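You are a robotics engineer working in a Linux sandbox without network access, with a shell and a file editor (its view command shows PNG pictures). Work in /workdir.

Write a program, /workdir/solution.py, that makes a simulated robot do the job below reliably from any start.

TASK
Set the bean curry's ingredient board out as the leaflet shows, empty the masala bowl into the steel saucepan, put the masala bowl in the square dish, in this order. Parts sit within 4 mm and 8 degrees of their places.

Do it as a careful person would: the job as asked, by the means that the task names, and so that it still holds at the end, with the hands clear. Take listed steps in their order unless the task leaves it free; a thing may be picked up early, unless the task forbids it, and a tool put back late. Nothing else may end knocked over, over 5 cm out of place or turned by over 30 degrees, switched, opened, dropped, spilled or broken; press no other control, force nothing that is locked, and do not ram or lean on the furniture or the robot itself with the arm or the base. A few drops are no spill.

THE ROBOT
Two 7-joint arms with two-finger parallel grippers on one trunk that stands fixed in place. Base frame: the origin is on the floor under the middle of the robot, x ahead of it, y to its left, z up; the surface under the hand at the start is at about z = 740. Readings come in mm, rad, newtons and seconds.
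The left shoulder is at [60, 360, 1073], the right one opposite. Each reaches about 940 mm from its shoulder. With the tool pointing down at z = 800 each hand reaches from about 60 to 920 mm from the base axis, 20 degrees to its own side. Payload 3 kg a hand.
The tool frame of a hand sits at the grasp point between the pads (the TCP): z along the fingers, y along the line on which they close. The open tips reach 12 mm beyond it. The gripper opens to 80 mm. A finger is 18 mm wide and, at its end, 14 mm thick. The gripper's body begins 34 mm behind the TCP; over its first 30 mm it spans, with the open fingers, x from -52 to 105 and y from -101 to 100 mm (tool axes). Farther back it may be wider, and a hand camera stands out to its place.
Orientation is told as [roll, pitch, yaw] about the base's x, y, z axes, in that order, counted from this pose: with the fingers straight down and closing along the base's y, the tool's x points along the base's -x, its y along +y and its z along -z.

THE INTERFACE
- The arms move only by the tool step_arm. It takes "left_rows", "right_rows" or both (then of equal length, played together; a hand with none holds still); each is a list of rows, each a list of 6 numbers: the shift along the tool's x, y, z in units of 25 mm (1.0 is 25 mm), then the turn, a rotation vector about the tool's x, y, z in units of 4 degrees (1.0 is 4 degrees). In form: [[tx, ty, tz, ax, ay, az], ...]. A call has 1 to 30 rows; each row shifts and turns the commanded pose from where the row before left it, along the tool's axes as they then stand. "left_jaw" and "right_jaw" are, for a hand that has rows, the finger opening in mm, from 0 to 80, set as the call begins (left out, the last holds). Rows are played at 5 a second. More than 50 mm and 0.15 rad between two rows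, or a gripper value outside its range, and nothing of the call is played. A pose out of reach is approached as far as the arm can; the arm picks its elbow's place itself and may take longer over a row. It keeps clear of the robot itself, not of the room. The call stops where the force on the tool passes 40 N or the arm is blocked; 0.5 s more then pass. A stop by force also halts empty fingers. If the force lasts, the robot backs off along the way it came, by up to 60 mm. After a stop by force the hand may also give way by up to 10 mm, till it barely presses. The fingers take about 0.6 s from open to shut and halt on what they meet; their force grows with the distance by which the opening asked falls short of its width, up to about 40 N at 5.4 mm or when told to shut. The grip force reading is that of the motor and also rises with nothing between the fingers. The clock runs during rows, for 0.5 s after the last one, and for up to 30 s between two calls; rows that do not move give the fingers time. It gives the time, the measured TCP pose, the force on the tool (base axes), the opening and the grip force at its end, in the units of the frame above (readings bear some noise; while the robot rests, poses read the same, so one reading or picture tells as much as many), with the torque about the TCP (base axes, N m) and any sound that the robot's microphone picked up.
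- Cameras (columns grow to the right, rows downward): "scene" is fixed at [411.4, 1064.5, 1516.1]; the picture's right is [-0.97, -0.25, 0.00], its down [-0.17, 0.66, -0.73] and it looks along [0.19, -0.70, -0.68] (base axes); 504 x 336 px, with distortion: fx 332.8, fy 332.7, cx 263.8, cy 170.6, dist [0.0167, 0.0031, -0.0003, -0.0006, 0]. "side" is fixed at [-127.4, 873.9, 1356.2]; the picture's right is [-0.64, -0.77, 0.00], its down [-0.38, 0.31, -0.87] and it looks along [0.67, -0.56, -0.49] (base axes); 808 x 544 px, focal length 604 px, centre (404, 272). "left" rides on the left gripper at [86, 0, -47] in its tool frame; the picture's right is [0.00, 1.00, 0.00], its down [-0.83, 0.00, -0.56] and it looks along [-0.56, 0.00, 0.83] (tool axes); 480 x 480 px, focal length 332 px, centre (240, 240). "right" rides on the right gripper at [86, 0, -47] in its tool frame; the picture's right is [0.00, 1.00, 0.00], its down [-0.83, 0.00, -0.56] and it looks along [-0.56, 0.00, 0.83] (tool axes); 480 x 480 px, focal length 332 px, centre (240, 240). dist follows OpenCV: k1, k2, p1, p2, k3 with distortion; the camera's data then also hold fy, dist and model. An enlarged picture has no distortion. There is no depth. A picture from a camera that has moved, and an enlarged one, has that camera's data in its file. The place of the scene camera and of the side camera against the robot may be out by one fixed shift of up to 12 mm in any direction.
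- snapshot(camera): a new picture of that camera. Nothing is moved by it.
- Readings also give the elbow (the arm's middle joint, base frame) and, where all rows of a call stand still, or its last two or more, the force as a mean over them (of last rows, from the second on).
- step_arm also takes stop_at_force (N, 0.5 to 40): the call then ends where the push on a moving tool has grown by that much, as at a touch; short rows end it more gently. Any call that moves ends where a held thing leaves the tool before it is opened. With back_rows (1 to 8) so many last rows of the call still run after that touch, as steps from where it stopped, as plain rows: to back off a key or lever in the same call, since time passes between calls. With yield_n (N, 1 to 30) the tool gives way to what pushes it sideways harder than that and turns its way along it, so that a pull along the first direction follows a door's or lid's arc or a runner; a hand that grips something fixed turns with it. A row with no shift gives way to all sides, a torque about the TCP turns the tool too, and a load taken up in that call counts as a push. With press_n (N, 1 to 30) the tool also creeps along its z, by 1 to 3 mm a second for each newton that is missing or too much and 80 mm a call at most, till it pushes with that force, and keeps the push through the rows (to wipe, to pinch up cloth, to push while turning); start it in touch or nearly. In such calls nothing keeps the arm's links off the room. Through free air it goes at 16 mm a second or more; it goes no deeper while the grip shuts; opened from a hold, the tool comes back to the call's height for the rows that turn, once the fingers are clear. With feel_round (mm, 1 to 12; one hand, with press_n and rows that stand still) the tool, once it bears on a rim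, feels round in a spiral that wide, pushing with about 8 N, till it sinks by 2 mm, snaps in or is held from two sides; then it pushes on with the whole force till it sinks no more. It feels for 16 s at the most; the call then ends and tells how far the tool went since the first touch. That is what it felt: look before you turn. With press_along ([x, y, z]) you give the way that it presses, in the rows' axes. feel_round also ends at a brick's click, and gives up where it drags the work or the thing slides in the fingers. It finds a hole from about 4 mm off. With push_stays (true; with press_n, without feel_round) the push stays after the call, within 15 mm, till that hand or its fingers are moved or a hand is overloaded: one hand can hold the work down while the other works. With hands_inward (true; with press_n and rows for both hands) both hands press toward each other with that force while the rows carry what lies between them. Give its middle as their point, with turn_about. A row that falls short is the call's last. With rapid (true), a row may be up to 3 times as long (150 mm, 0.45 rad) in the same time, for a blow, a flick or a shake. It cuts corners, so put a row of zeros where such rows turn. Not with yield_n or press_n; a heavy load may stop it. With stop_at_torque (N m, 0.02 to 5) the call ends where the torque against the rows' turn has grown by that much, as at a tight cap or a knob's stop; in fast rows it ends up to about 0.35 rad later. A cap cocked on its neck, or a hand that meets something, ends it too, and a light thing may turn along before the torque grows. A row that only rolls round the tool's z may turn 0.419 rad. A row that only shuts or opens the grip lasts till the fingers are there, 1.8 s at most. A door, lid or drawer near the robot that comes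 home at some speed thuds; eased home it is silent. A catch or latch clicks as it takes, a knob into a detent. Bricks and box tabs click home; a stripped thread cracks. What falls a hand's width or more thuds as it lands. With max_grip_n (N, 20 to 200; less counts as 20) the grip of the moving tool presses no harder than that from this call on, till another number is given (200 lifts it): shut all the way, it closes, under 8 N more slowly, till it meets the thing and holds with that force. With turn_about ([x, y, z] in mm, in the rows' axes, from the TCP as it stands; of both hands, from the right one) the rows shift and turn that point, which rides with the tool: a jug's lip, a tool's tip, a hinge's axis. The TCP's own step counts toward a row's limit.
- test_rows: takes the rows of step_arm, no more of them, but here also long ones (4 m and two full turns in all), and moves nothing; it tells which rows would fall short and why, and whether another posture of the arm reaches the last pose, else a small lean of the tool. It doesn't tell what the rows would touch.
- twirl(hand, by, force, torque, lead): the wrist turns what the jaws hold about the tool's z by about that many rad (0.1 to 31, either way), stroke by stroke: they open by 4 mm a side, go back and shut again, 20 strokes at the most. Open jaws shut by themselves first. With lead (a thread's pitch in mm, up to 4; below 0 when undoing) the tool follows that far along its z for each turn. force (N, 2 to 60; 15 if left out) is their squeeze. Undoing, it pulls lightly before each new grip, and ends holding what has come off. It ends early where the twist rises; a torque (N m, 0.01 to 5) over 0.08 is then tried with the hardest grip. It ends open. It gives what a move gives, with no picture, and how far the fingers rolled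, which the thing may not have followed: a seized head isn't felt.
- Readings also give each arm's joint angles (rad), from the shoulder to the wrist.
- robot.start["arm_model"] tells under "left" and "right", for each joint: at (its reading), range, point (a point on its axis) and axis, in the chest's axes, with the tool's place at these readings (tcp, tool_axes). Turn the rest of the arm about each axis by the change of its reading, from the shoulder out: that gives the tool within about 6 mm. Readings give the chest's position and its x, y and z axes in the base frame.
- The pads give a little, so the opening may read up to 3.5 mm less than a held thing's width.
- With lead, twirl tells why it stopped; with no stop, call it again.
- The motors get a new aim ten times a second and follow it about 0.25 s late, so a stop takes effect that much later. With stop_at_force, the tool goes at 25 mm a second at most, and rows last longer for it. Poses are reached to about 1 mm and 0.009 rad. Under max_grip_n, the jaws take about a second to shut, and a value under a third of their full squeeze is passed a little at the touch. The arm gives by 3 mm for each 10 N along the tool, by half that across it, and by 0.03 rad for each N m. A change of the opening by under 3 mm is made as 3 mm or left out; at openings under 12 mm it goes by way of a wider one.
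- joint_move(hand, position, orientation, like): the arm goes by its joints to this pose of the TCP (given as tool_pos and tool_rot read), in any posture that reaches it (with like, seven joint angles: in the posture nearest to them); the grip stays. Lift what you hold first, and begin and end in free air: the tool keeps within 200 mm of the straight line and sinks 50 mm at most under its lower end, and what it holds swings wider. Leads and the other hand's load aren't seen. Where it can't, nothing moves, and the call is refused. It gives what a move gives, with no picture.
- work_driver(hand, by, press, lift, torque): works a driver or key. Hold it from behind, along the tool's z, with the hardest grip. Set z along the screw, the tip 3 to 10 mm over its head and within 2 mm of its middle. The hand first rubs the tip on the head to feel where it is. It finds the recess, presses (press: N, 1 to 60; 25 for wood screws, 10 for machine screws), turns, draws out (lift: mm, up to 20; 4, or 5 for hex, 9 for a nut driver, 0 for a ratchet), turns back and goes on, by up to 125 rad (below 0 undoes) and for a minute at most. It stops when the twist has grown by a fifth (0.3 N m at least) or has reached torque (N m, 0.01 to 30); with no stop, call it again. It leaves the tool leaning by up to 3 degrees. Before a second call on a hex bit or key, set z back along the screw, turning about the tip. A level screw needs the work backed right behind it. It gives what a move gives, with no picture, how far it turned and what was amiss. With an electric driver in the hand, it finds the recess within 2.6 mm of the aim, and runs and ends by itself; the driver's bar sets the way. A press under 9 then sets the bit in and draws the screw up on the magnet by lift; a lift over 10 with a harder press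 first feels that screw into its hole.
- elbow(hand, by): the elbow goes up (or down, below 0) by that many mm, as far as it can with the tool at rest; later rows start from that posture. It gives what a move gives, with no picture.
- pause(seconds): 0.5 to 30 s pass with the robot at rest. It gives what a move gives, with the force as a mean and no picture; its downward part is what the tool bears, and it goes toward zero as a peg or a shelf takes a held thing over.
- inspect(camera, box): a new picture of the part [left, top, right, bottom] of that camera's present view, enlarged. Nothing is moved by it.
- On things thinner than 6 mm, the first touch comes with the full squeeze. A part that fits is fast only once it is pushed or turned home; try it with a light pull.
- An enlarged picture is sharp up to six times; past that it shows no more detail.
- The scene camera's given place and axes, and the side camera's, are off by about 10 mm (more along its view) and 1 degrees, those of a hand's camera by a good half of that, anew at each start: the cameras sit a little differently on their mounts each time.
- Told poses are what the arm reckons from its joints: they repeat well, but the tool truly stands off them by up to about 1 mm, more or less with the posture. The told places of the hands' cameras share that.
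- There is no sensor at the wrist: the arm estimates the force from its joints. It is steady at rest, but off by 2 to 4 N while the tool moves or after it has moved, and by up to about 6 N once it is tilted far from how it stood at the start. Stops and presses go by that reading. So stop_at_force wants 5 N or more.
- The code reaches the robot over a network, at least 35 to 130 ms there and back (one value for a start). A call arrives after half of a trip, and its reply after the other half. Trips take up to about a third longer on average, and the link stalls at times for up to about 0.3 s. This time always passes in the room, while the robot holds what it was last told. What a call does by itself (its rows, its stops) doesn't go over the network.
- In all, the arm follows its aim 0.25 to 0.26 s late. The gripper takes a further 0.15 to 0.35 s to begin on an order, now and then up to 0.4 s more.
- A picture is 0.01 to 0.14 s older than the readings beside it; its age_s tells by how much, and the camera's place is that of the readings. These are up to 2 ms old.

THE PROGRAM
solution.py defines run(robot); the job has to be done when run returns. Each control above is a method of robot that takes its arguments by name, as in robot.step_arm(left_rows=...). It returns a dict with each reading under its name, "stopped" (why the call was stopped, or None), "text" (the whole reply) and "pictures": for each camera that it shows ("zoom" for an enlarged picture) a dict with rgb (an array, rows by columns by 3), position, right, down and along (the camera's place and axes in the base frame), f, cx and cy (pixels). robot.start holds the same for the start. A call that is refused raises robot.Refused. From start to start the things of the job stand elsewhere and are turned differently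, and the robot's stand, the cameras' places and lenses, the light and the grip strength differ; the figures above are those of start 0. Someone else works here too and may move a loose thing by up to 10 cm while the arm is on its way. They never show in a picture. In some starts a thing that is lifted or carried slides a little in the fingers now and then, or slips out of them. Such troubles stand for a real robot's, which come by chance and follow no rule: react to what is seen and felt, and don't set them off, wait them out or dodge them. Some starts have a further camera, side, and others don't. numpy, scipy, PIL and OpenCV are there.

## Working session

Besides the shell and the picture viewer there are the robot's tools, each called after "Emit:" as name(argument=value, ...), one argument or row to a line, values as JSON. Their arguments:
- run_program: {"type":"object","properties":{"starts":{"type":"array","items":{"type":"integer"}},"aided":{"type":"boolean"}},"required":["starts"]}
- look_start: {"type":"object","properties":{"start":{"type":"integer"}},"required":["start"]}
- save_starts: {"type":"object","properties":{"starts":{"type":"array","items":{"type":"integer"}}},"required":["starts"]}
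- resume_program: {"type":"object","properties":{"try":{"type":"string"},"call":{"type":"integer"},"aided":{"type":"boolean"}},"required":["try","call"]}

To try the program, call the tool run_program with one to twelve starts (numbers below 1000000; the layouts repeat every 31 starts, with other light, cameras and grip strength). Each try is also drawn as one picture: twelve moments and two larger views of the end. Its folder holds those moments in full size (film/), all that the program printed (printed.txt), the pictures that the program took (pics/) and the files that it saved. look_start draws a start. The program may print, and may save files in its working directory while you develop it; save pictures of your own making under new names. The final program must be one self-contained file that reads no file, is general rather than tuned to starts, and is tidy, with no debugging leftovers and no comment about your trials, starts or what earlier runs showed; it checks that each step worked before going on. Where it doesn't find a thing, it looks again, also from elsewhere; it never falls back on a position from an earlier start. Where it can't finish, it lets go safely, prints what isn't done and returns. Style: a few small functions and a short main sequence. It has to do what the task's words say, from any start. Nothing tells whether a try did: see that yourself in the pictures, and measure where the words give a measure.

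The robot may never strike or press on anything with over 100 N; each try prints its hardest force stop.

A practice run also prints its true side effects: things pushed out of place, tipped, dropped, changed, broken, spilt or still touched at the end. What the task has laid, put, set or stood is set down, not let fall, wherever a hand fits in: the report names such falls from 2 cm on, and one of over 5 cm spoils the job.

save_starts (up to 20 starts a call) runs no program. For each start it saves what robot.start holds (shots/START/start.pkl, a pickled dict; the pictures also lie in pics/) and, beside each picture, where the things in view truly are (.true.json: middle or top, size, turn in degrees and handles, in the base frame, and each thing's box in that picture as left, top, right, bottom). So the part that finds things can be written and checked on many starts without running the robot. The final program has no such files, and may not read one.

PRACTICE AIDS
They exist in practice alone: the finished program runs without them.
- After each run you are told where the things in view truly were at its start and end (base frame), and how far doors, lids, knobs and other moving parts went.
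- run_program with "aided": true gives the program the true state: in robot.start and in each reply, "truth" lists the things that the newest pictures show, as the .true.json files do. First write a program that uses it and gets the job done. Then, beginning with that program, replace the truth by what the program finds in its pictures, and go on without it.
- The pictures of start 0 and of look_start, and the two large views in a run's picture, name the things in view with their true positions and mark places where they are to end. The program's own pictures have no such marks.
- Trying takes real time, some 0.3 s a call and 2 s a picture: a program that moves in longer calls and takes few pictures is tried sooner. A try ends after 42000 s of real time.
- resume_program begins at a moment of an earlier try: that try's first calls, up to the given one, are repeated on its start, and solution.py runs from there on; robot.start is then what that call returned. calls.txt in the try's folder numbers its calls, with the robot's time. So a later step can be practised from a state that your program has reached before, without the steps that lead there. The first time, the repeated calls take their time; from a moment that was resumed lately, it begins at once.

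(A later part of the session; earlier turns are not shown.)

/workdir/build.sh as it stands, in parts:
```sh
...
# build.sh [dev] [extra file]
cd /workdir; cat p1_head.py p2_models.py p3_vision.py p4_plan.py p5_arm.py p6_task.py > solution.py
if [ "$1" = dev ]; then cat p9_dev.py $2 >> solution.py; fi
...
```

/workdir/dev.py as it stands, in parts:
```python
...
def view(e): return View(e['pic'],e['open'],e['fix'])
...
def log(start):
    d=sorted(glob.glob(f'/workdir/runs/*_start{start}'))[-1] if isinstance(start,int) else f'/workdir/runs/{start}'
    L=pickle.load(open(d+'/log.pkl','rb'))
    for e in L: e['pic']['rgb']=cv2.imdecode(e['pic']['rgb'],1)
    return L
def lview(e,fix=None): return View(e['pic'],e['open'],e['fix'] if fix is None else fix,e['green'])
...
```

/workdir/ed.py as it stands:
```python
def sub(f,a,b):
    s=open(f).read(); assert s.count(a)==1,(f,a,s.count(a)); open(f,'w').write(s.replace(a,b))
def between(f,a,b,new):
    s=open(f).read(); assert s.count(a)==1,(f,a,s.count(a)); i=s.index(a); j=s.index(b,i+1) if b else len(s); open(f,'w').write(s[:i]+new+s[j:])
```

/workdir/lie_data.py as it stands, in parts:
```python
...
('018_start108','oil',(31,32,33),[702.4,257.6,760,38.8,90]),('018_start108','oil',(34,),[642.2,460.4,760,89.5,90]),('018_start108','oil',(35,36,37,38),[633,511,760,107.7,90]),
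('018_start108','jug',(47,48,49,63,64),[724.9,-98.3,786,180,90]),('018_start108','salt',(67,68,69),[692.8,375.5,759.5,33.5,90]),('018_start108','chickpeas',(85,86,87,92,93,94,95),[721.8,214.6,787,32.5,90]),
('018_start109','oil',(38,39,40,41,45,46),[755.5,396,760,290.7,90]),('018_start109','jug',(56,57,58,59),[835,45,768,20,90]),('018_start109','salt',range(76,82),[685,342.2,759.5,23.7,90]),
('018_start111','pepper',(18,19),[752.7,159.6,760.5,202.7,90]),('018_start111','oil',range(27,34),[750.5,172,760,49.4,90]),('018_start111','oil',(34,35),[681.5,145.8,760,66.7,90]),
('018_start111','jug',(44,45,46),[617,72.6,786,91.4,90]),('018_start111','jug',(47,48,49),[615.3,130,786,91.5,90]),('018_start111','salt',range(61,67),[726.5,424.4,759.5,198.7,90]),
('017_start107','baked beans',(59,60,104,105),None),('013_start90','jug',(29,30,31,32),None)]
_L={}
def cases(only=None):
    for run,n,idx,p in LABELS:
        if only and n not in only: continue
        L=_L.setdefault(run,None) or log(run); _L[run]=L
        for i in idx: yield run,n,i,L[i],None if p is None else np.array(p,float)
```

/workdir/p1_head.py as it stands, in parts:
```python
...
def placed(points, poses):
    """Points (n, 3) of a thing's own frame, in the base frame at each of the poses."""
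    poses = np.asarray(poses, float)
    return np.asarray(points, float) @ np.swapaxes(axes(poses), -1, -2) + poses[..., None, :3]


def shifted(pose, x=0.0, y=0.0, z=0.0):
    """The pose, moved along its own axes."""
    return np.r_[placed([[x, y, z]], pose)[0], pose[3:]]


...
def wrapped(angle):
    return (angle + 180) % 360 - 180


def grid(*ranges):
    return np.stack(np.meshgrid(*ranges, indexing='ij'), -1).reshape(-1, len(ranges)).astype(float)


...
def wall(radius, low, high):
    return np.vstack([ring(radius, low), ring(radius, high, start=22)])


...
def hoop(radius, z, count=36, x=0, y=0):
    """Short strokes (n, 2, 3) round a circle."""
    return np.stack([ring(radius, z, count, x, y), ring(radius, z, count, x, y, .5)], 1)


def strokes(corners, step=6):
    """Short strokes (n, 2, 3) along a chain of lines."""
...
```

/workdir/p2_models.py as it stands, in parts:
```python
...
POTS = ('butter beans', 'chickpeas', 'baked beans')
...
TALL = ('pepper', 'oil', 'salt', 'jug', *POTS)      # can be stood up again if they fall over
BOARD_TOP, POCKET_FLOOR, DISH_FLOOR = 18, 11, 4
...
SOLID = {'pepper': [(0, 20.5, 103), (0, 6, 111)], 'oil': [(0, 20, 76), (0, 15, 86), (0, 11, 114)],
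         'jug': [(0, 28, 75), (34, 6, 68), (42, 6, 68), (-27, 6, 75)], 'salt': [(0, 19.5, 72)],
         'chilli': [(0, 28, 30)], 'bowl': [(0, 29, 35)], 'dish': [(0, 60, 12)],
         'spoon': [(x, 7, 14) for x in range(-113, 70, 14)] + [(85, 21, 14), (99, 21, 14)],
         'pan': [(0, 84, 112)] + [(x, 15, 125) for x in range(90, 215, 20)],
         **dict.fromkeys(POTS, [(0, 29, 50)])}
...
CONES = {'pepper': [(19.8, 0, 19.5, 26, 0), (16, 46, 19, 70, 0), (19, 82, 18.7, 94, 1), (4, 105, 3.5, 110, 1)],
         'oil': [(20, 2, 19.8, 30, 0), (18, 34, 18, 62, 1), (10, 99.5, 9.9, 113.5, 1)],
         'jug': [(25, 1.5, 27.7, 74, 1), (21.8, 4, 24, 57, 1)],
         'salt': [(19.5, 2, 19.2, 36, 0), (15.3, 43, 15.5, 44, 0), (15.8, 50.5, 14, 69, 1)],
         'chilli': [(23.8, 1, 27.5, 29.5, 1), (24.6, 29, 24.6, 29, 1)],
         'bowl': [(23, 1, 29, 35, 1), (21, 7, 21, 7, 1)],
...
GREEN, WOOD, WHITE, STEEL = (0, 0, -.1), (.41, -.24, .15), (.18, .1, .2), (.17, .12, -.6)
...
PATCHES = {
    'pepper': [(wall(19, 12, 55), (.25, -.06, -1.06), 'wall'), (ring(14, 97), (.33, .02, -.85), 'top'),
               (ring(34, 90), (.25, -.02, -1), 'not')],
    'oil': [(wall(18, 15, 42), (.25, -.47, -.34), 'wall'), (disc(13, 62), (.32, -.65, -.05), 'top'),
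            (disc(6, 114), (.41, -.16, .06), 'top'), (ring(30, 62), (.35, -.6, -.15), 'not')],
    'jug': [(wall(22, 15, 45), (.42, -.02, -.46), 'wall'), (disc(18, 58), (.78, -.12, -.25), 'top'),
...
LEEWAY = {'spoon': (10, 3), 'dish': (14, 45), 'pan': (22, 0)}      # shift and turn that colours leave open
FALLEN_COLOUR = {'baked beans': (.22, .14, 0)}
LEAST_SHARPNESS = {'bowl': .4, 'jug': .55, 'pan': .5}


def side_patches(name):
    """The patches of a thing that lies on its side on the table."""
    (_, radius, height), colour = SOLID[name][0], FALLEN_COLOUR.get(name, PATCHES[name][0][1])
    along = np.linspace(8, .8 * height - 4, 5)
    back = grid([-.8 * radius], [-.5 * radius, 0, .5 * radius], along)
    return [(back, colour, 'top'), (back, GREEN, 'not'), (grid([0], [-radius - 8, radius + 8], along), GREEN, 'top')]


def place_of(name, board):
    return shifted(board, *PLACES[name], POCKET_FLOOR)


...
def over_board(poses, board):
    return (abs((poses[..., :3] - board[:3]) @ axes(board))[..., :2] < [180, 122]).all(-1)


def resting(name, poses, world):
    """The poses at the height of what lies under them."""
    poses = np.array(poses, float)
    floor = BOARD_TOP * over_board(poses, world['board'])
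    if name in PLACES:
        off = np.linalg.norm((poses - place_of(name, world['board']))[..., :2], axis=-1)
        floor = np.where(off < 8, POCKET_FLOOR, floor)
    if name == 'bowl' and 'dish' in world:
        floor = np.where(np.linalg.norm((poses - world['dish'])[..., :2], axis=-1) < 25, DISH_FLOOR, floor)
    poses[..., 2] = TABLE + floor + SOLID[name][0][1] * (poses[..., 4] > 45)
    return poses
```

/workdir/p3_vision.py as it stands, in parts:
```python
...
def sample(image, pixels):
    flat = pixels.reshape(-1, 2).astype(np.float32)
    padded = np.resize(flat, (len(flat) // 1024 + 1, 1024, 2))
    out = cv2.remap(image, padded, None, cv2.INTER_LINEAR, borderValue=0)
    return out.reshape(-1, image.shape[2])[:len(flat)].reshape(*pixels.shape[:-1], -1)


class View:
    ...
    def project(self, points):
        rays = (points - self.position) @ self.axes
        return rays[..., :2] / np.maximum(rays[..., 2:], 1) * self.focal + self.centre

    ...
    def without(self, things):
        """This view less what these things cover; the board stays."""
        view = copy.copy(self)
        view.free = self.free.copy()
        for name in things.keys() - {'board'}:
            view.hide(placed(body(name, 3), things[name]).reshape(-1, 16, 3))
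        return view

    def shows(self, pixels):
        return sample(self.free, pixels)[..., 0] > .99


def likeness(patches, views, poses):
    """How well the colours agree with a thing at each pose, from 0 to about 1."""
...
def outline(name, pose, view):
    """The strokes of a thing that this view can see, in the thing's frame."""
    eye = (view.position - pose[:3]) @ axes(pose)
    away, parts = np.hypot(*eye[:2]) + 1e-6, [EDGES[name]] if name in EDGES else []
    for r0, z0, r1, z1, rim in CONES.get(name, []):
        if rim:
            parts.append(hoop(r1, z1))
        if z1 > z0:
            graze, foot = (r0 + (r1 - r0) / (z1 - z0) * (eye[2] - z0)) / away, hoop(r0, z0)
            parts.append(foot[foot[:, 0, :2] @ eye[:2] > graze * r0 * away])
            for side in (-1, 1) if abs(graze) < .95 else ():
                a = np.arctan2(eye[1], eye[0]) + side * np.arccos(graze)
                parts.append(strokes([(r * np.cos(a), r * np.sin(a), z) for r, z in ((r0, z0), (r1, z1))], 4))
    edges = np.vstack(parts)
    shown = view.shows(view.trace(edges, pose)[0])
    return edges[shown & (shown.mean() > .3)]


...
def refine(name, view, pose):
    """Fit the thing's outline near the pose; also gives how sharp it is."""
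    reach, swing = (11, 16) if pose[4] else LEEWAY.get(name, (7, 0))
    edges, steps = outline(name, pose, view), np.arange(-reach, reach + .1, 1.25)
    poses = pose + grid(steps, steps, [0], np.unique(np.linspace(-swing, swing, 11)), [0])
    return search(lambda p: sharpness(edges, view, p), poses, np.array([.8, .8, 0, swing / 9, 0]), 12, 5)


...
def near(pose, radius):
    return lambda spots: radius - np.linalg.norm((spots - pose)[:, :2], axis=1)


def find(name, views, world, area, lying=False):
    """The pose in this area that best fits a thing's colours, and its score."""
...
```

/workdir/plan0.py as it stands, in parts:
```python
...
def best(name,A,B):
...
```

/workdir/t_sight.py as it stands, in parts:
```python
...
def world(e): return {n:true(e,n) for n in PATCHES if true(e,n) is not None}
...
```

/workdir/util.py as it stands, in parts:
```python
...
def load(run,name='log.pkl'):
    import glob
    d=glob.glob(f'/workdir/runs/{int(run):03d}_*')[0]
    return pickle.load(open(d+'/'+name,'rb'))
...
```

View /workdir/v/a.png

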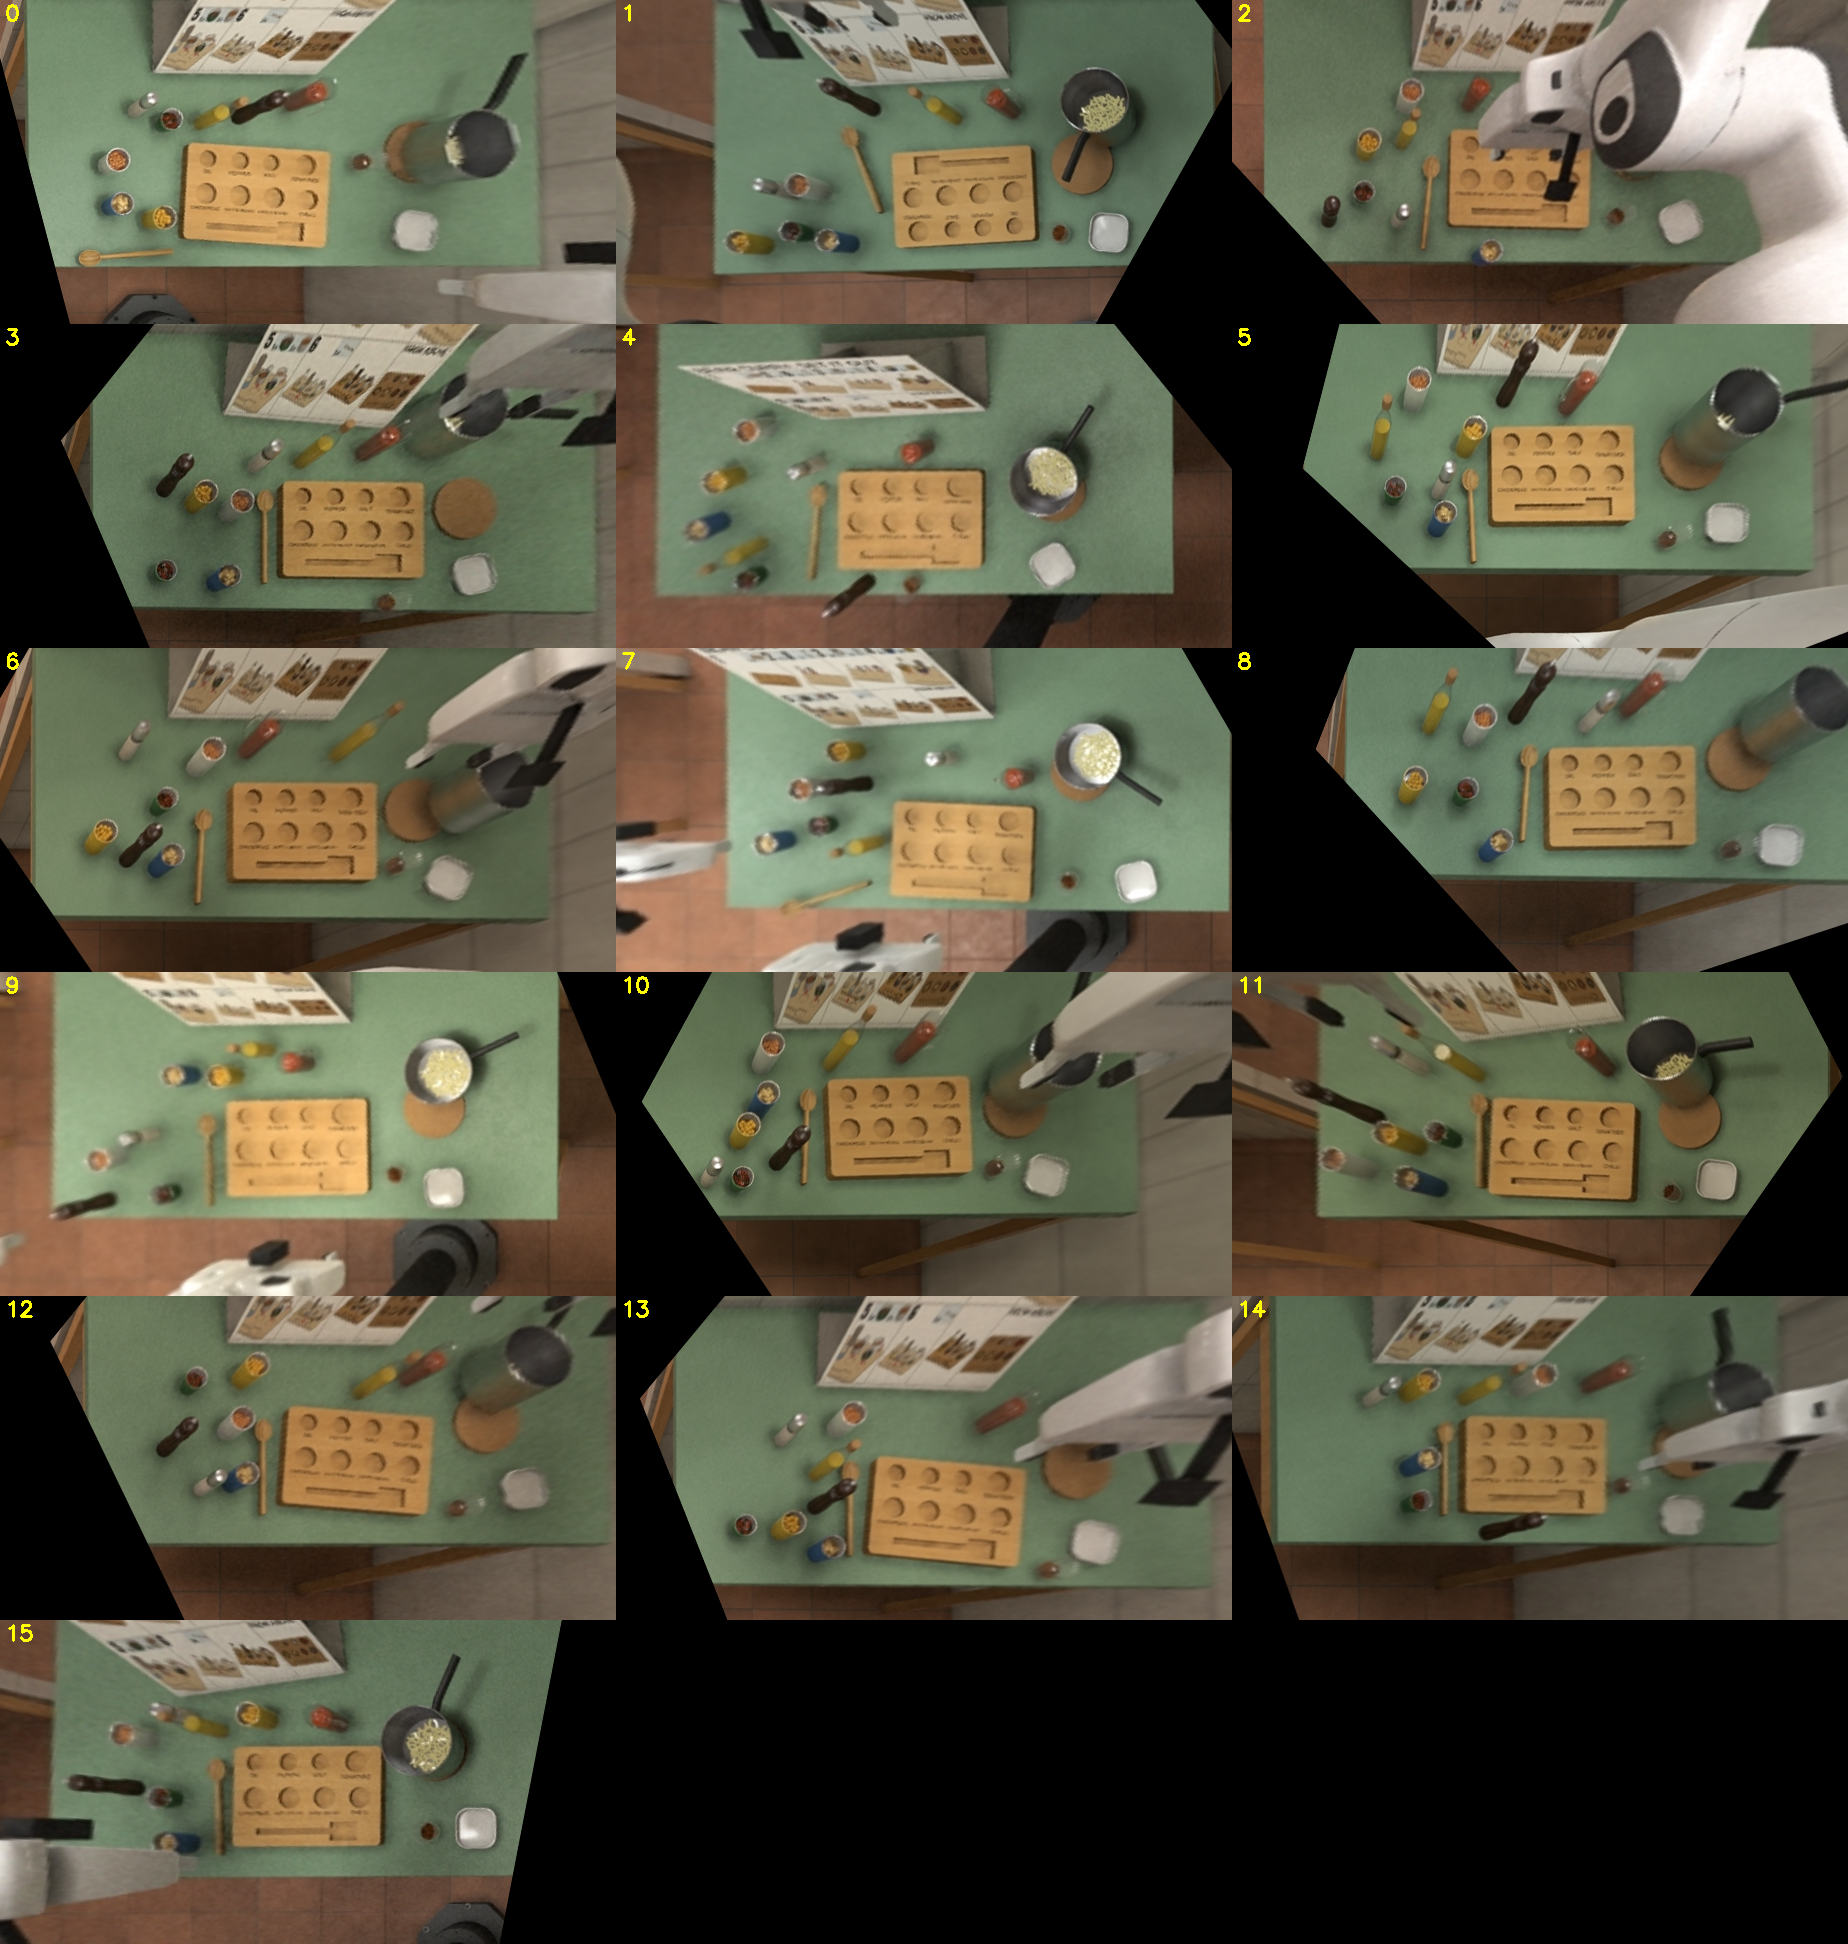

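View /workdir/v/b.png

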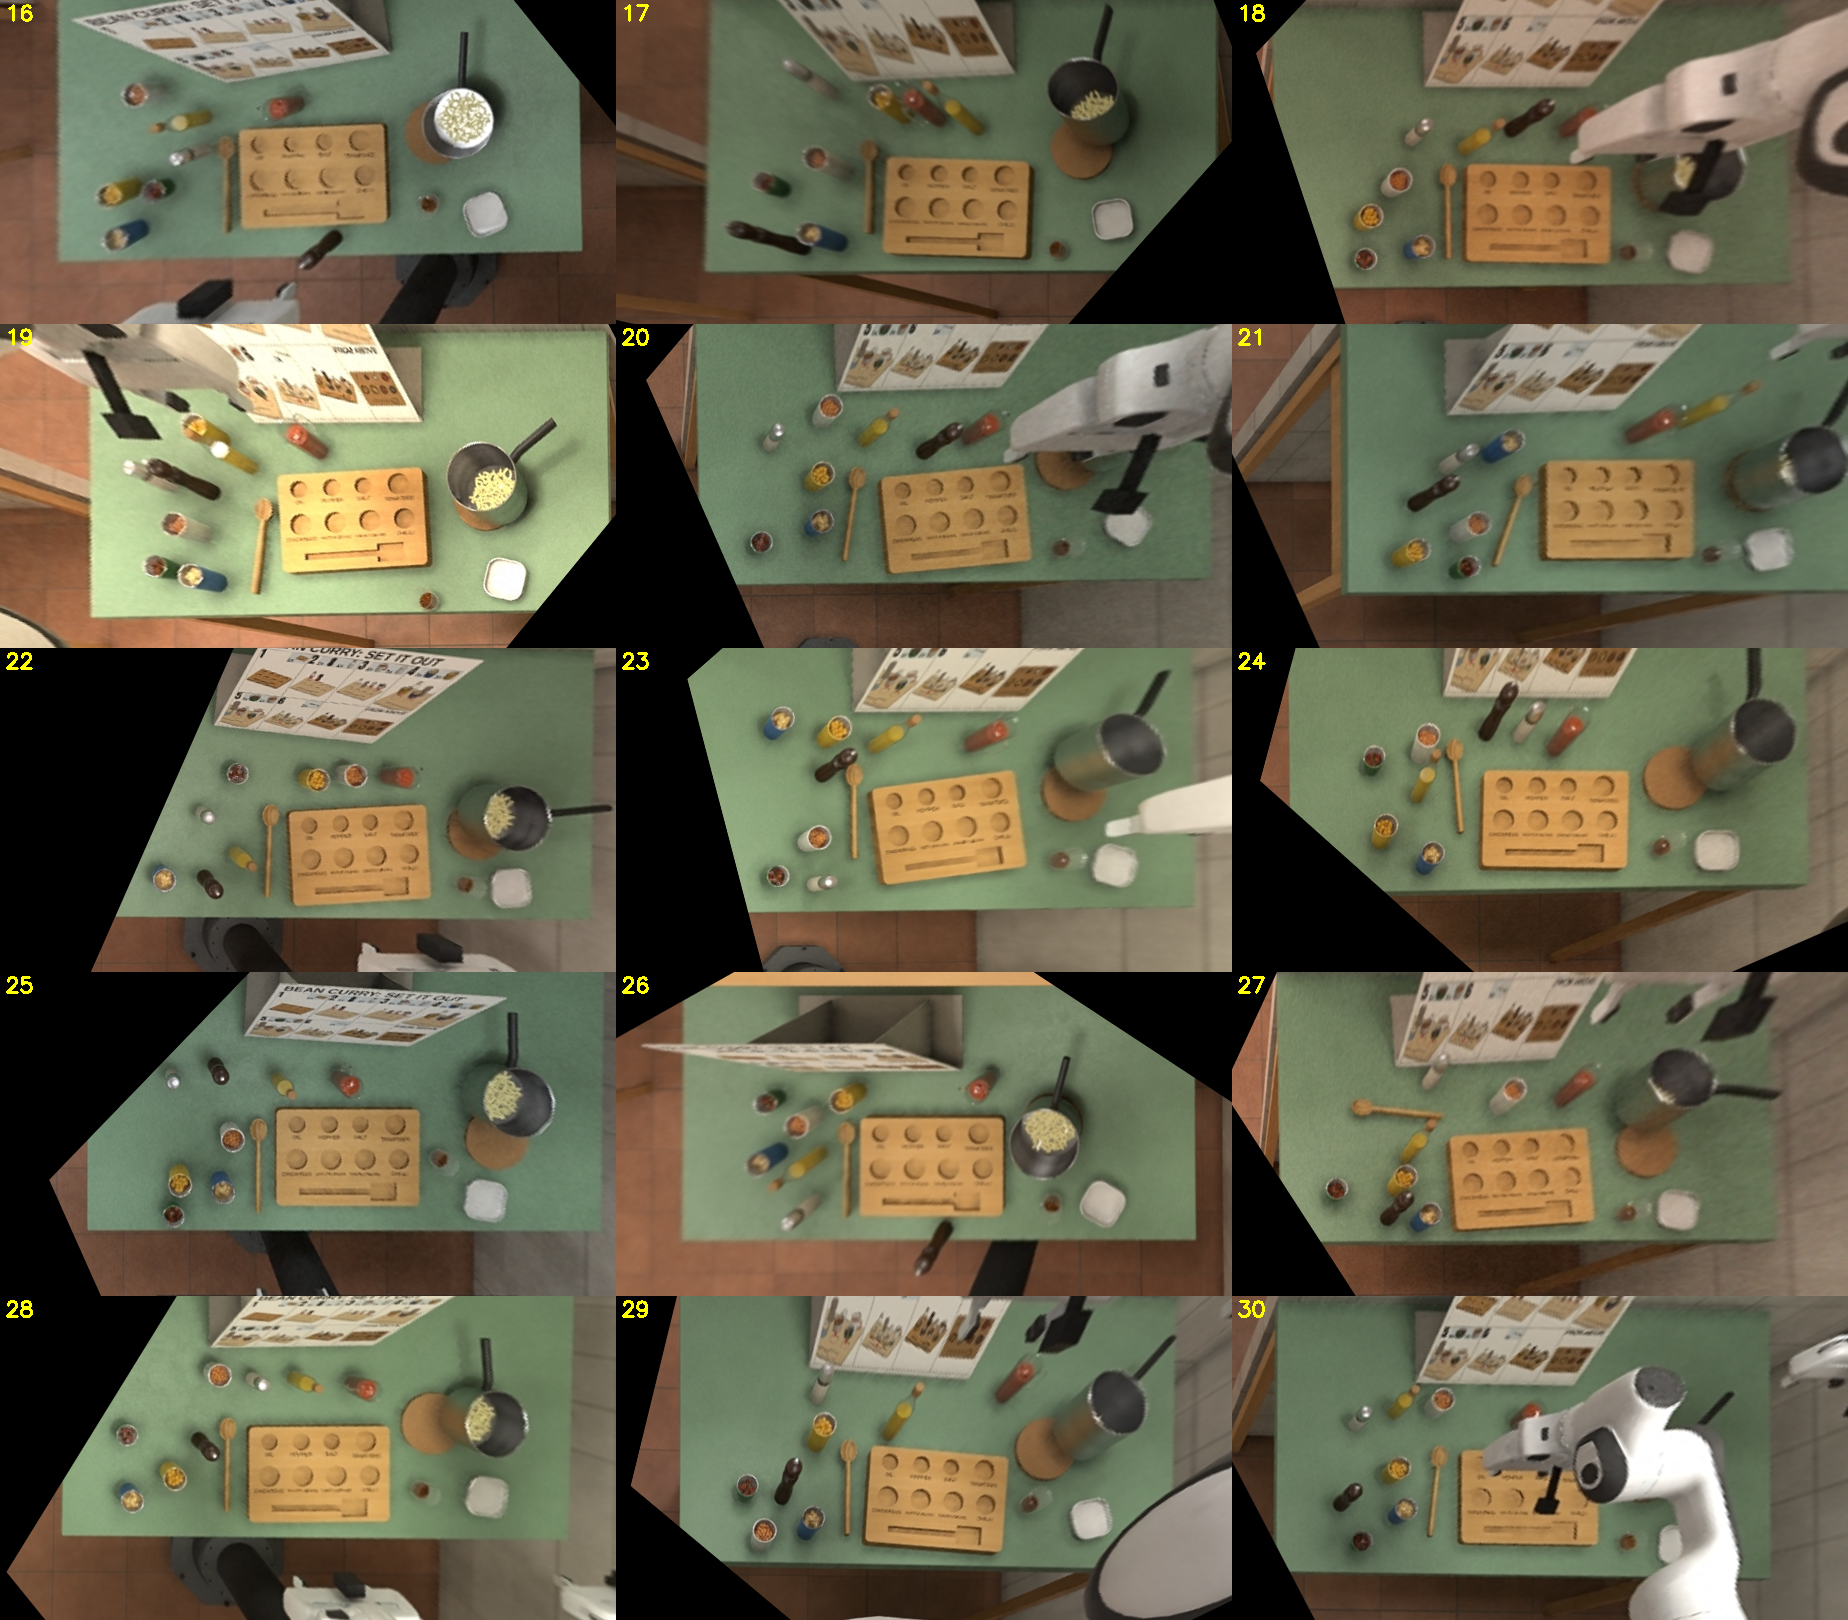

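```bash
cd /workdir; cat > t1.py <<'EOF'
from lie_data import *
# label the jug / pot cases by a wide outline search round the true centre
for run,n,i,e,p in cases(('jug','baked beans')):
    t=e.get('truth',{}).get(n)
    if t is None: t=np.r_[800,-30,766,0,90]
    v=lview(e); best=[]
    for z in (768,777,786):
      for turn in range(0,360,30):
        g=shifted(np.r_[t[:2],z,turn,90],z=-SOLID[n][0][2]/2)
        for d in ((0,0),) if 'truth' in e else ((0,0),(20,0),(-20,0),(0,20),(0,-20)):
            q,s=refine(n,v,g+[*d,0,0,0]); best.append((s,q))
    best.sort(key=lambda b:-b[0]); print(run[-3:],i,n,t.round(),[(round(s,2),q[:4].round().tolist()) for s,q in best[:2]])
EOF
time python3 t1.py
```

```text
108 47 jug [ 702. -108.  776.  -65.   88.] [(np.float64(0.91), [735.0, -98.0, 777.0, 199.0]), (np.float64(0.9), [739.0, -95.0, 786.0, 201.0])]
108 48 jug [ 702. -108.  776.  -65.   88.] [(np.float64(0.79), [670.0, -123.0, 786.0, 20.0]), (np.float64(0.78), [671.0, -124.0, 786.0, 23.0])]
108 49 jug [ 702. -108.  776.  -65.   88.] [(np.float64(0.52), [742.0, -89.0, 786.0, 207.0]), (np.float64(0.47), [704.0, -76.0, 768.0, 287.0])]
108 63 jug [ 702. -108.  776.  -65.   88.] [(np.float64(0.75), [670.0, -122.0, 786.0, 19.0]), (np.float64(0.75), [671.0, -124.0, 786.0, 22.0])]
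108 64 jug [ 702. -108.  776.  -65.   88.] [(np.float64(0.67), [674.0, -118.0, 768.0, 19.0]), (np.float64(0.66), [672.0, -121.0, 777.0, 18.0])]
109 56 jug [868.  58. 764. -27.  88.] [(np.float64(0.42), [851.0, 23.0, 768.0, 61.0]), (np.float64(0.35), [850.0, 22.0, 786.0, 57.0])]
109 57 jug [868.  58. 764. -27.  88.] [(np.float64(0.57), [852.0, 24.0, 768.0, 64.0]), (np.float64(0.48), [839.0, 37.0, 777.0, 61.0])]
109 58 jug [868.  58. 764. -27.  88.] [(np.float64(0.43), [852.0, 24.0, 768.0, 62.0]), (np.float64(0.36), [856.0, 21.0, 768.0, 66.0])]
109 59 jug [868.  58. 764. -27.  88.] [(np.float64(0.43), [851.0, 23.0, 768.0, 61.0]), (np.float64(0.36), [856.0, 20.0, 768.0, 68.0])]
111 44 jug [641.  67. 777.   2.  82.] [(np.float64(0.6), [604.0, 68.0, 777.0, 2.0]), (np.float64(0.56), [609.0, 67.0, 786.0, 0.0])]
111 45 jug [641.  67. 777.   2.  82.] [(np.float64(0.43), [610.0, 65.0, 786.0, 7.0]), (np.float64(0.42), [611.0, 61.0, 777.0, 3.0])]
111 46 jug [641.  67. 777.   2.  82.] [(np.float64(0.65), [653.0, 19.0, 786.0, 100.0]), (np.float64(0.64), [653.0, 19.0, 777.0, 100.0])]
111 47 jug [641.  67. 777.   2.  82.] [(np.float64(0.42), [613.0, 61.0, 777.0, 5.0]), (np.float64(0.39), [611.0, 64.0, 786.0, 4.0])]
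111 48 jug [641.  67. 777.   2.  82.] [(np.float64(0.53), [607.0, 56.0, 768.0, 3.0]), (np.float64(0.51), [609.0, 64.0, 786.0, 4.0])]
111 49 jug [641.  67. 777.   2.  82.] [(np.float64(0.54), [609.0, 59.0, 777.0, 7.0]), (np.float64(0.52), [594.0, 77.0, 768.0, 16.0])]
107 59 baked beans [850. 120. 767.   8.  85.] [(np.float64(1.14), [828.0, 114.0, 777.0, 9.0]), (np.float64(1.12), [828.0, 114.0, 777.0, 9.0])]
107 60 baked beans [850. 120. 767.   8.  85.] [(np.float64(0.79), [846.0, 153.0, 768.0, 276.0]), (np.float64(0.79), [850.0, 101.0, 777.0, 101.0])]
107 104 baked beans [850. 120. 767.   8.  85.] [(np.float64(1.29), [849.0, 147.0, 768.0, 270.0]), (np.float64(1.02), [853.0, 141.0, 777.0, 270.0])]
107 105 baked beans [850. 120. 767.   8.  85.] [(np.float64(0.87), [831.0, 117.0, 777.0, 8.0]), (np.float64(0.86), [831.0, 117.0, 777.0, 8.0])]
t90 29 jug [800 -30 766   0  90] [(np.float64(0.45), [808.0, 34.0, 768.0, 235.0]), (np.float64(0.44), [769.0, 32.0, 768.0, 323.0])]
t90 30 jug [800 -30 766   0  90] [(np.float64(0.43), [808.0, 34.0, 768.0, 234.0]), (np.float64(0.43), [770.0, 33.0, 768.0, 321.0])]
t90 31 jug [800 -30 766   0  90] [(np.float64(0.45), [807.0, 35.0, 768.0, 235.0]), (np.float64(0.43), [769.0, 33.0, 768.0, 322.0])]
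t90 32 jug [800 -30 766   0  90] [(np.float64(0.51), [827.0, -16.0, 768.0, 140.0]), (np.float64(0.46), [833.0, -3.0, 768.0, 158.0])]
real	3m15.558s
user	2m58.695s
sys	0m18.244s
```

```bash
cd /workdir; cp p3_vision.py p3_old.py; cp p2_models.py p2_old.py; cat > e1.py <<'EOF'
from ed import *
sub('lie_data.py',"[724.9,-98.3,786,180,90]","[672,-122,780,20,90]")
sub('lie_data.py',"[835,45,768,20,90]","[851.5,23.5,768,62,90]")
sub('lie_data.py',"(44,45,46),[617,72.6,786,91.4,90]),('018_start111','jug',(47,48,49),[615.3,130,786,91.5,90])","(44,45,46,47,48,49),[608,66,777,3,90])")
sub('lie_data.py',"(59,60,104,105),None","(59,60,104,105),[826,115,769,9,90]")
sub('lie_data.py',"(29,30,31,32),None","(29,30,31,32),[807.5,34.5,768,235,90]")
between('p3_vision.py',"    for r0, z0, r1, z1, rim in CONES","    edges = np.vstack(parts)",'''    for r0, z0, r1, z1, rim in CONES.get(name, []):
        if rim and eye[2] > z1:
            parts.append(hoop(r1, z1))
        if z1 > z0:
            graze = (r0 + (r1 - r0) / (z1 - z0) * (eye[2] - z0)) / away
            for end, r in [(hoop(r0, z0), r0)] + [(hoop(r1, z1), r1)] * bool(rim and eye[2] <= z1):
                parts.append(end[(end[:, 0, :2] @ eye[:2] > graze * r * away) | (eye[2] < end[0, 0, 2] < 5)])
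            for side in (-1, 1) if abs(graze) < .95 else ():
                a = np.arctan2(eye[1], eye[0]) + side * np.arccos(graze)
                parts.append(strokes([(r * np.cos(a), r * np.sin(a), z) for r, z in ((r0, z0), (r1, z1))], 4))
''')
sub('p2_models.py',"    floor = BOARD_TOP * over_board(poses, world['board'])\n","    spine = placed(grid([0], [0], np.linspace(0, SOLID[name][0][2], 4)), poses)\n    floor = BOARD_TOP * over_board(spine, world['board']).mean(-1)\n")
EOF
python3 e1.py; cat > t1.py <<'EOF'
from lie_data import *
import collections
C=collections.defaultdict(list)
for run,n,i,e,p in cases():
    v=lview(e); r,h=SOLID[n][0][1:]
    top={'oil':60,'jug':55,'salt':46,'pepper':92}.get(n,46)
    pts=grid([-.8*r],[-.5*r,0,.5*r],np.linspace(8,top-4,5)); px=v.project(placed(pts,p)); s=v.shows(px)
    q,sh=refine(n,v,p)
    if s.mean()>.5: C[n].append(np.r_[np.median(sample(v.tint,px)[s],0),sh])
for n,c in C.items():
    c=np.array(c); print(n,len(c),'wall',PATCHES[n][0][1],'mean',c[:,:3].mean(0),'min',c[:,:3].min(0),'max',c[:,:3].max(0),'sharp',np.sort(c[:,3]).round(2))
EOF
time python3 t1.py
```

```text
pepper 8 wall (0.25, -0.06, -1.06) mean [ 0.37  0.05 -0.77] min [ 0.33  0.02 -0.93] max [ 0.42  0.08 -0.54] sharp [0.99 0.99 1.04 1.05 1.08 1.12 1.13 1.18]
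oil 23 wall (0.25, -0.47, -0.34) mean [ 0.3  -0.48  0.08] min [ 0.27 -0.68 -0.03] max [ 0.32 -0.24  0.21] sharp [0.77 0.8  0.8  0.81 0.82 0.83 0.84 0.85 0.86 0.88 0.92 0.95 0.96 0.96 0.97 0.97 0.99 1.   1.01 1.01 1.02 1.03 1.04]
jug 17 wall (0.42, -0.02, -0.46) mean [ 0.46  0.06 -0.18] min [ 0.31  0.01 -0.32] max [0.58 0.1  0.07] sharp [0.4  0.43 0.43 0.43 0.46 0.5  0.51 0.52 0.52 0.53 0.54 0.57 0.59 0.62 0.75 0.77 0.79]
salt 15 wall (0.18, 0.06, -0.09) mean [0.21 0.11 0.44] min [0.2  0.09 0.21] max [0.22 0.13 0.56] sharp [0.88 1.01 1.01 1.03 1.04 1.08 1.12 1.14 1.23 1.24 1.25 1.25 1.29 1.35 1.48]
chickpeas 7 wall (0.27, -0.42, -0.37) mean [ 0.36 -0.61 -0.02] min [ 0.35 -0.69 -0.25] max [ 0.37 -0.56  0.15] sharp [1.05 1.06 1.08 1.08 1.11 1.47 1.58]
baked beans 4 wall (0.12, 0.07, -0.09) mean [0.2  0.12 0.27] min [0.17 0.1  0.11] max [0.21 0.16 0.61] sharp [0.46 0.71 0.83 0.97]
real	0m11.014s
user	0m10.307s
sys	0m1.098s
```

```bash
cd /workdir; cat > e1.py <<'EOF'
from ed import *
between('p2_models.py',"def side_patches(","def place_of(",'''def side_patches(name):
    """The patches of a thing that lies on its side, where more light falls on its wall."""
    radius, length = SOLID[name][0][1], COLOURED_LENGTH[name]
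    colour = np.multiply(PATCHES[name][0][1], [1.2, 1.2, 1]) + [.02, .04, .38]
    along, across = np.linspace(8, length - 6, 5), np.array([-.5, 0, .5]) * radius
    back = grid([-.75 * radius], across, along)
    around = np.vstack([grid([0], [-radius - 8, radius + 8], along), grid([-.5 * radius], across, [-14, length + 14])])
    return [(back, colour, 'top'), (around, colour, 'not'), (back, GREEN, 'not')]


''')
sub('p2_models.py',"FALLEN_COLOUR = {'baked beans': (.22, .14, 0)}\n","COLOURED_LENGTH = {'pepper': 100, 'oil': 61, 'jug': 57, 'salt': 48, **dict.fromkeys(POTS, 50)}\n")
EOF
python3 e1.py; cat > t_lie3.py <<'EOF'
from lie_data import *
import sys,time
def fits(name,view,world,guesses,patches,nots):
    out=[]
    for g in guesses:
        pose,sharp=refine(name,view,resting(name,g,world))
        shown=[p for p in patches if (nots or p[2]!='not') and view.shows(view.project(placed(p[0],pose))).any()]
        colour=likeness(shown,[view],pose[None])[0] if any(p[2]!='not' for p in shown) else 0
        out.append((sharp,colour,pose))
    return out
def both(n,e,old):
    v=lview(e); W={**e['world'],n:old}
    up=fits(n,v,W,[old*[1,1,1,1,0]]+[find(n,[v],W,near(old,r))[0] for r in (25,130)],PATCHES[n],False)
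    v=v.without(without(W,n)); m=SOLID[n][0][2]*.45; c=COLOURED_LENGTH[n]/2
    p,s=find(n,[v],W,near(old,160),lying=True); centre=shifted(p,z=c)
    ly=fits(n,v,W,[shifted(centre+[0,0,0,t,0],z=-c) for t in range(0,360,30)],side_patches(n),True)
    return up,ly
res=[]
if sys.argv[1]=='lie':
    for run,n,i,e,p in cases(): res.append((run,n,i,p,*both(n,e,e['world'][n]*[1,1,1,1,1] if np.linalg.norm((e['world'][n]-p)[:2])<150 else p*[1,1,1,1,0])))
else:
    for run in ('017_start104','017_start119','017_start123'):
        L=log(run)
        for l in open(f'runs/{run}/notes.txt'):
            w=l.split()
            if len(w)>3 and w[1]=='sight' and 'None' not in w[:6]:
                n=w[3]+(' beans' if w[4]=='beans' else ''); i=int(w[2])
                if n in TALL: res.append((run,n,i,None,*both(n,L[i],L[i]['world'][n])))
pickle.dump(res,open(f'data/both_{sys.argv[1]}.pk','wb'))
EOF
(python3 t_lie3.py lie & python3 t_lie3.py up; wait); cat > t1.py <<'EOF'
from dev import *
for k in ('lie','up'):
  for run,n,i,p,up,ly in pickle.load(open(f'data/both_{k}.pk','rb')):
    u=max(up,key=lambda f:f[0]*min(f[1],.4)); l=max(ly,key=lambda f:f[0]*f[1])
    s=f'{run[-3:]} {i:3} {n[:6]:6} up {u[0]:.2f} {u[1]:.2f} ly {l[0]:.2f} {l[1]:.2f}'
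    if p is not None: s+=f' err {np.linalg.norm((shifted(l[2],z=30)-shifted(p,z=30))[:2]):3.0f} {wrapped(l[2][3]-p[3]):4.0f}'
    print(s)
EOF
python3 t1.py | awk '{printf "%-62s", $0; if (NR%3==0) print ""}'
```

```text
108  18 pepper up 0.59 0.48 ly 0.99 0.46 err   0    0         108  19 pepper up 0.51 0.44 ly 1.17 0.47 err   1   -0         108  20 pepper up 0.45 0.38 ly 1.03 0.48 err   0    1         
108  21 pepper up 0.30 0.28 ly 1.00 0.43 err   0   -0         108  22 pepper up 0.45 0.38 ly 1.12 0.36 err   0    0         108  23 pepper up 0.58 0.40 ly 1.05 0.35 err   0    0         
108  31 oil    up 0.22 0.23 ly 0.81 0.51 err   0    0         108  32 oil    up 0.22 0.41 ly 1.15 0.62 err   1   -0         108  33 oil    up 0.46 0.37 ly 0.85 0.81 err   0   -0         
108  34 oil    up 0.37 0.28 ly 1.02 0.86 err   0    0         108  35 oil    up 0.33 0.39 ly 0.98 0.62 err   1   -0         108  36 oil    up 0.31 0.36 ly 0.92 0.63 err   1   -0         
108  37 oil    up 0.40 0.25 ly 0.97 0.66 err   0   -0         108  38 oil    up 0.46 0.12 ly 0.42 0.46 err  39  172         108  47 jug    up 0.29 0.14 ly 0.81 0.64 err  12    2         
108  48 jug    up 0.38 0.15 ly 0.78 0.55 err   2    2         108  49 jug    up 0.00 0.00 ly 0.50 0.71 err   4    2         108  63 jug    up 0.31 0.51 ly 0.75 0.57 err   2    2         
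108  64 jug    up 0.31 0.23 ly 0.72 0.72 err   3  179         108  67 salt   up 0.43 0.43 ly 1.22 0.72 err   2    1         108  68 salt   up 0.57 0.67 ly 1.48 0.70 err   1    3         
108  69 salt   up 0.80 0.57 ly 1.07 0.55 err   2   -2         108  85 chickp up 0.61 0.52 ly 1.07 0.30 err   5    4         108  86 chickp up 0.46 0.34 ly 0.00 0.10 err  80   26         
108  87 chickp up 0.60 0.57 ly 1.10 0.63 err  11  178         108  92 chickp up 0.57 0.53 ly 1.23 0.48 err   4    3         108  93 chickp up 0.56 0.62 ly 0.82 0.60 err  94  145         
108  94 chickp up 0.54 0.54 ly 0.61 0.54 err 105 -131         108  95 chickp up 0.56 0.53 ly 0.59 0.48 err 102   54         109  38 oil    up 0.47 0.27 ly 0.84 0.80 err   0   -0         
109  39 oil    up 0.29 0.23 ly 0.80 0.91 err   1   -0         109  40 oil    up 0.32 0.32 ly 0.86 0.78 err   1   -1         109  41 oil    up 0.55 0.32 ly 0.67 0.94 err   2   -4         
109  45 oil    up 0.31 0.16 ly 0.83 0.92 err   0   -0         109  46 oil    up 0.34 0.26 ly 0.80 0.80 err   0   -0         109  56 jug    up 0.27 0.23 ly 0.43 0.70 err   1   -1         
109  57 jug    up 0.19 0.23 ly 0.56 0.47 err   8   -2         109  58 jug    up 0.23 0.13 ly 0.43 0.87 err   0   -1         109  59 jug    up 0.25 0.29 ly 0.43 0.65 err   1   -1         
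109  76 salt   up 0.85 0.64 ly 1.45 0.73 err   1   -3         109  77 salt   up 0.35 0.52 ly 0.91 0.82 err   0   -0         109  78 salt   up 0.82 0.65 ly 1.42 0.62 err   2   -3         
109  79 salt   up 0.37 0.43 ly 1.14 0.67 err   2   -2         109  80 salt   up 0.86 0.66 ly 1.50 0.78 err   2   -4         109  81 salt   up 0.41 0.74 ly 1.15 0.66 err   3   -3         
111  18 pepper up 0.65 0.36 ly 1.08 0.35 err   0   -0         111  19 pepper up 0.47 0.32 ly 1.12 0.40 err   0    0         111  27 oil    up 0.50 0.20 ly 1.01 0.75 err   1   -0         
111  28 oil    up 0.40 0.30 ly 0.88 0.75 err   1    1         111  29 oil    up 0.22 0.25 ly 1.00 0.41 err   3   -1         111  30 oil    up 0.48 0.28 ly 0.84 0.76 err   2    3         
111  31 oil    up 0.21 0.26 ly 0.97 0.52 err   1    0         111  32 oil    up 0.56 0.26 ly 0.99 0.60 err   1   -0         111  33 oil    up 0.43 0.23 ly 0.82 0.80 err   6  180         
111  34 oil    up 0.36 0.34 ly 0.97 0.70 err   0    0         111  35 oil    up 0.43 0.10 ly 0.64 0.17 err  14  178         111  44 jug    up 0.40 0.26 ly 0.59 0.63 err   4   -0         
111  45 jug    up 0.28 0.16 ly 0.51 0.63 err   6    0         111  46 jug    up 0.41 0.16 ly 0.47 0.71 err   2    5         111  47 jug    up 0.27 0.23 ly 0.47 0.80 err   8    2         
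111  48 jug    up 0.32 0.16 ly 0.57 0.47 err   6    0         111  49 jug    up 0.37 0.15 ly 0.54 0.58 err   5    4         111  61 salt   up 0.75 0.65 ly 0.77 0.70 err 198   64         
111  62 salt   up 0.39 0.69 ly 1.05 0.65 err   4    1         111  63 salt   up 0.79 0.66 ly 1.24 0.60 err   1    1         111  64 salt   up 0.50 0.62 ly 1.05 0.79 err   0   -0         
111  65 salt   up 0.78 0.66 ly 1.19 0.70 err   3    2         111  66 salt   up 0.36 0.67 ly 1.03 0.73 err   1    0         107  59 baked  up 0.40 0.33 ly 1.30 0.78 err   7  -96         
107  60 baked  up 0.49 0.16 ly 1.12 0.49 err   7  -94         107 104 baked  up 0.41 0.17 ly 1.59 0.78 err   7  -97         107 105 baked  up 0.27 0.34 ly 1.23 0.30 err 206  -10         
t90  29 jug    up 0.36 0.14 ly 0.84 0.34 err   2  -88         t90  30 jug    up 0.28 0.14 ly 0.84 0.35 err   2  -88         t90  31 jug    up 0.36 0.14 ly 0.84 0.35 err   2  -88         
t90  32 jug    up 0.51 0.19 ly 1.09 0.47 err   8  -89         104  16 pepper up 2.08 0.52 ly 0.41 0.16                      104  17 pepper up 1.44 0.76 ly 0.57 0.31                      
104  20 pepper up 2.23 0.51 ly 0.68 0.07                      104  21 oil    up 1.58 0.31 ly 0.55 0.08                      104  22 oil    up 1.09 0.65 ly 0.41 0.57                      
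104  25 oil    up 1.75 0.30 ly 0.55 0.25                      104  26 jug    up 1.38 0.43 ly 0.56 0.41                      104  28 jug    up 0.93 0.37 ly 0.45 0.17                      
104  31 jug    up 1.61 0.41 ly 0.70 0.31                      104  33 salt   up 2.03 0.66 ly 0.61 0.38                      104  34 salt   up 0.93 0.79 ly 0.24 0.45                      
104  37 salt   up 1.89 0.64 ly 0.64 0.38                      104  38 butter up 1.91 0.59 ly 0.95 0.03                      104  39 butter up 1.59 0.64 ly 0.67 0.14                      
104  42 butter up 1.83 0.63 ly 0.44 0.04                      104  43 chickp up 2.17 0.54 ly 0.91 0.31                      104  44 chickp up 1.84 0.65 ly 0.66 0.22                      
104  47 chickp up 2.25 0.49 ly 0.96 0.25                      104  53 baked  up 2.47 0.42 ly 0.96 0.04                      104  54 baked  up 1.77 0.62 ly 0.64 0.16                      
104  57 baked  up 2.42 0.52 ly 1.05 0.16                      119  16 pepper up 2.48 0.50 ly 0.45 0.40                      119  17 pepper up 1.17 0.50 ly 0.49 0.56                      
119  20 pepper up 2.42 0.48 ly 0.58 0.16                      119  21 oil    up 1.50 0.31 ly 0.53 0.09                      119  22 oil    up 1.09 0.71 ly 0.40 0.45                      
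119  25 oil    up 1.65 0.31 ly 0.59 0.17                      119  26 jug    up 1.25 0.44 ly 0.57 0.36                      119  28 jug    up 0.97 0.32 ly 0.39 0.23                      
119  31 jug    up 1.59 0.45 ly 0.53 0.26                      119  33 salt   up 1.87 0.65 ly 0.32 0.34                      119  34 salt   up 0.94 0.74 ly 0.47 0.67                      
119  37 salt   up 1.94 0.58 ly 0.58 0.39                      119  38 butter up 2.01 0.61 ly 0.92 0.03                      119  39 butter up 1.42 0.70 ly 0.59 0.15                      
119  42 butter up 1.83 0.62 ly 0.38 0.04                      119  43 chickp up 2.29 0.64 ly 0.95 0.28                      119  44 chickp up 1.78 0.62 ly 1.29 0.28                      
119  47 chickp up 2.17 0.53 ly 0.90 0.29                      119  54 baked  up 2.38 0.56 ly 0.28 0.59                      119  55 baked  up 2.11 0.52 ly 0.30 0.50                      
119  58 baked  up 2.36 0.48 ly 0.52 0.21                      123  16 pepper up 2.22 0.50 ly 0.56 0.13                      123  17 pepper up 1.31 0.51 ly 0.40 0.27                      
123  20 pepper up 2.43 0.50 ly 0.51 0.06                      123  21 oil    up 1.11 0.33 ly 0.39 0.11                      123  22 oil    up 0.99 0.77 ly 0.34 0.68                      
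123  25 oil    up 1.54 0.30 ly 0.46 0.24                      123  26 jug    up 1.24 0.48 ly 0.52 0.35                      123  28 jug    up 0.77 0.30 ly 0.46 0.23                      
123  31 jug    up 1.53 0.40 ly 0.49 0.26                      123  33 salt   up 1.57 0.65 ly 0.36 0.34                      123  34 salt   up 0.80 0.73 ly 0.29 0.30                      
123  37 salt   up 1.78 0.62 ly 0.60 0.38                      123  38 butter up 1.96 0.60 ly 0.72 0.07                      123  39 butter up 1.29 0.78 ly 0.65 0.10                      
123  42 butter up 1.76 0.59 ly 0.20 0.03                      123  43 chickp up 2.06 0.64 ly 0.27 0.17                      123  44 chickp up 1.64 0.67 ly 0.65 0.23                      
123  47 chickp up 2.07 0.64 ly 0.86 0.21                      123  53 baked  up 2.30 0.53 ly 0.56 0.53                      123  54 baked  up 1.64 0.67 ly 0.40 0.25                      
123  57 baked  up 2.18 0.56 ly 0.84 0.28                      
```

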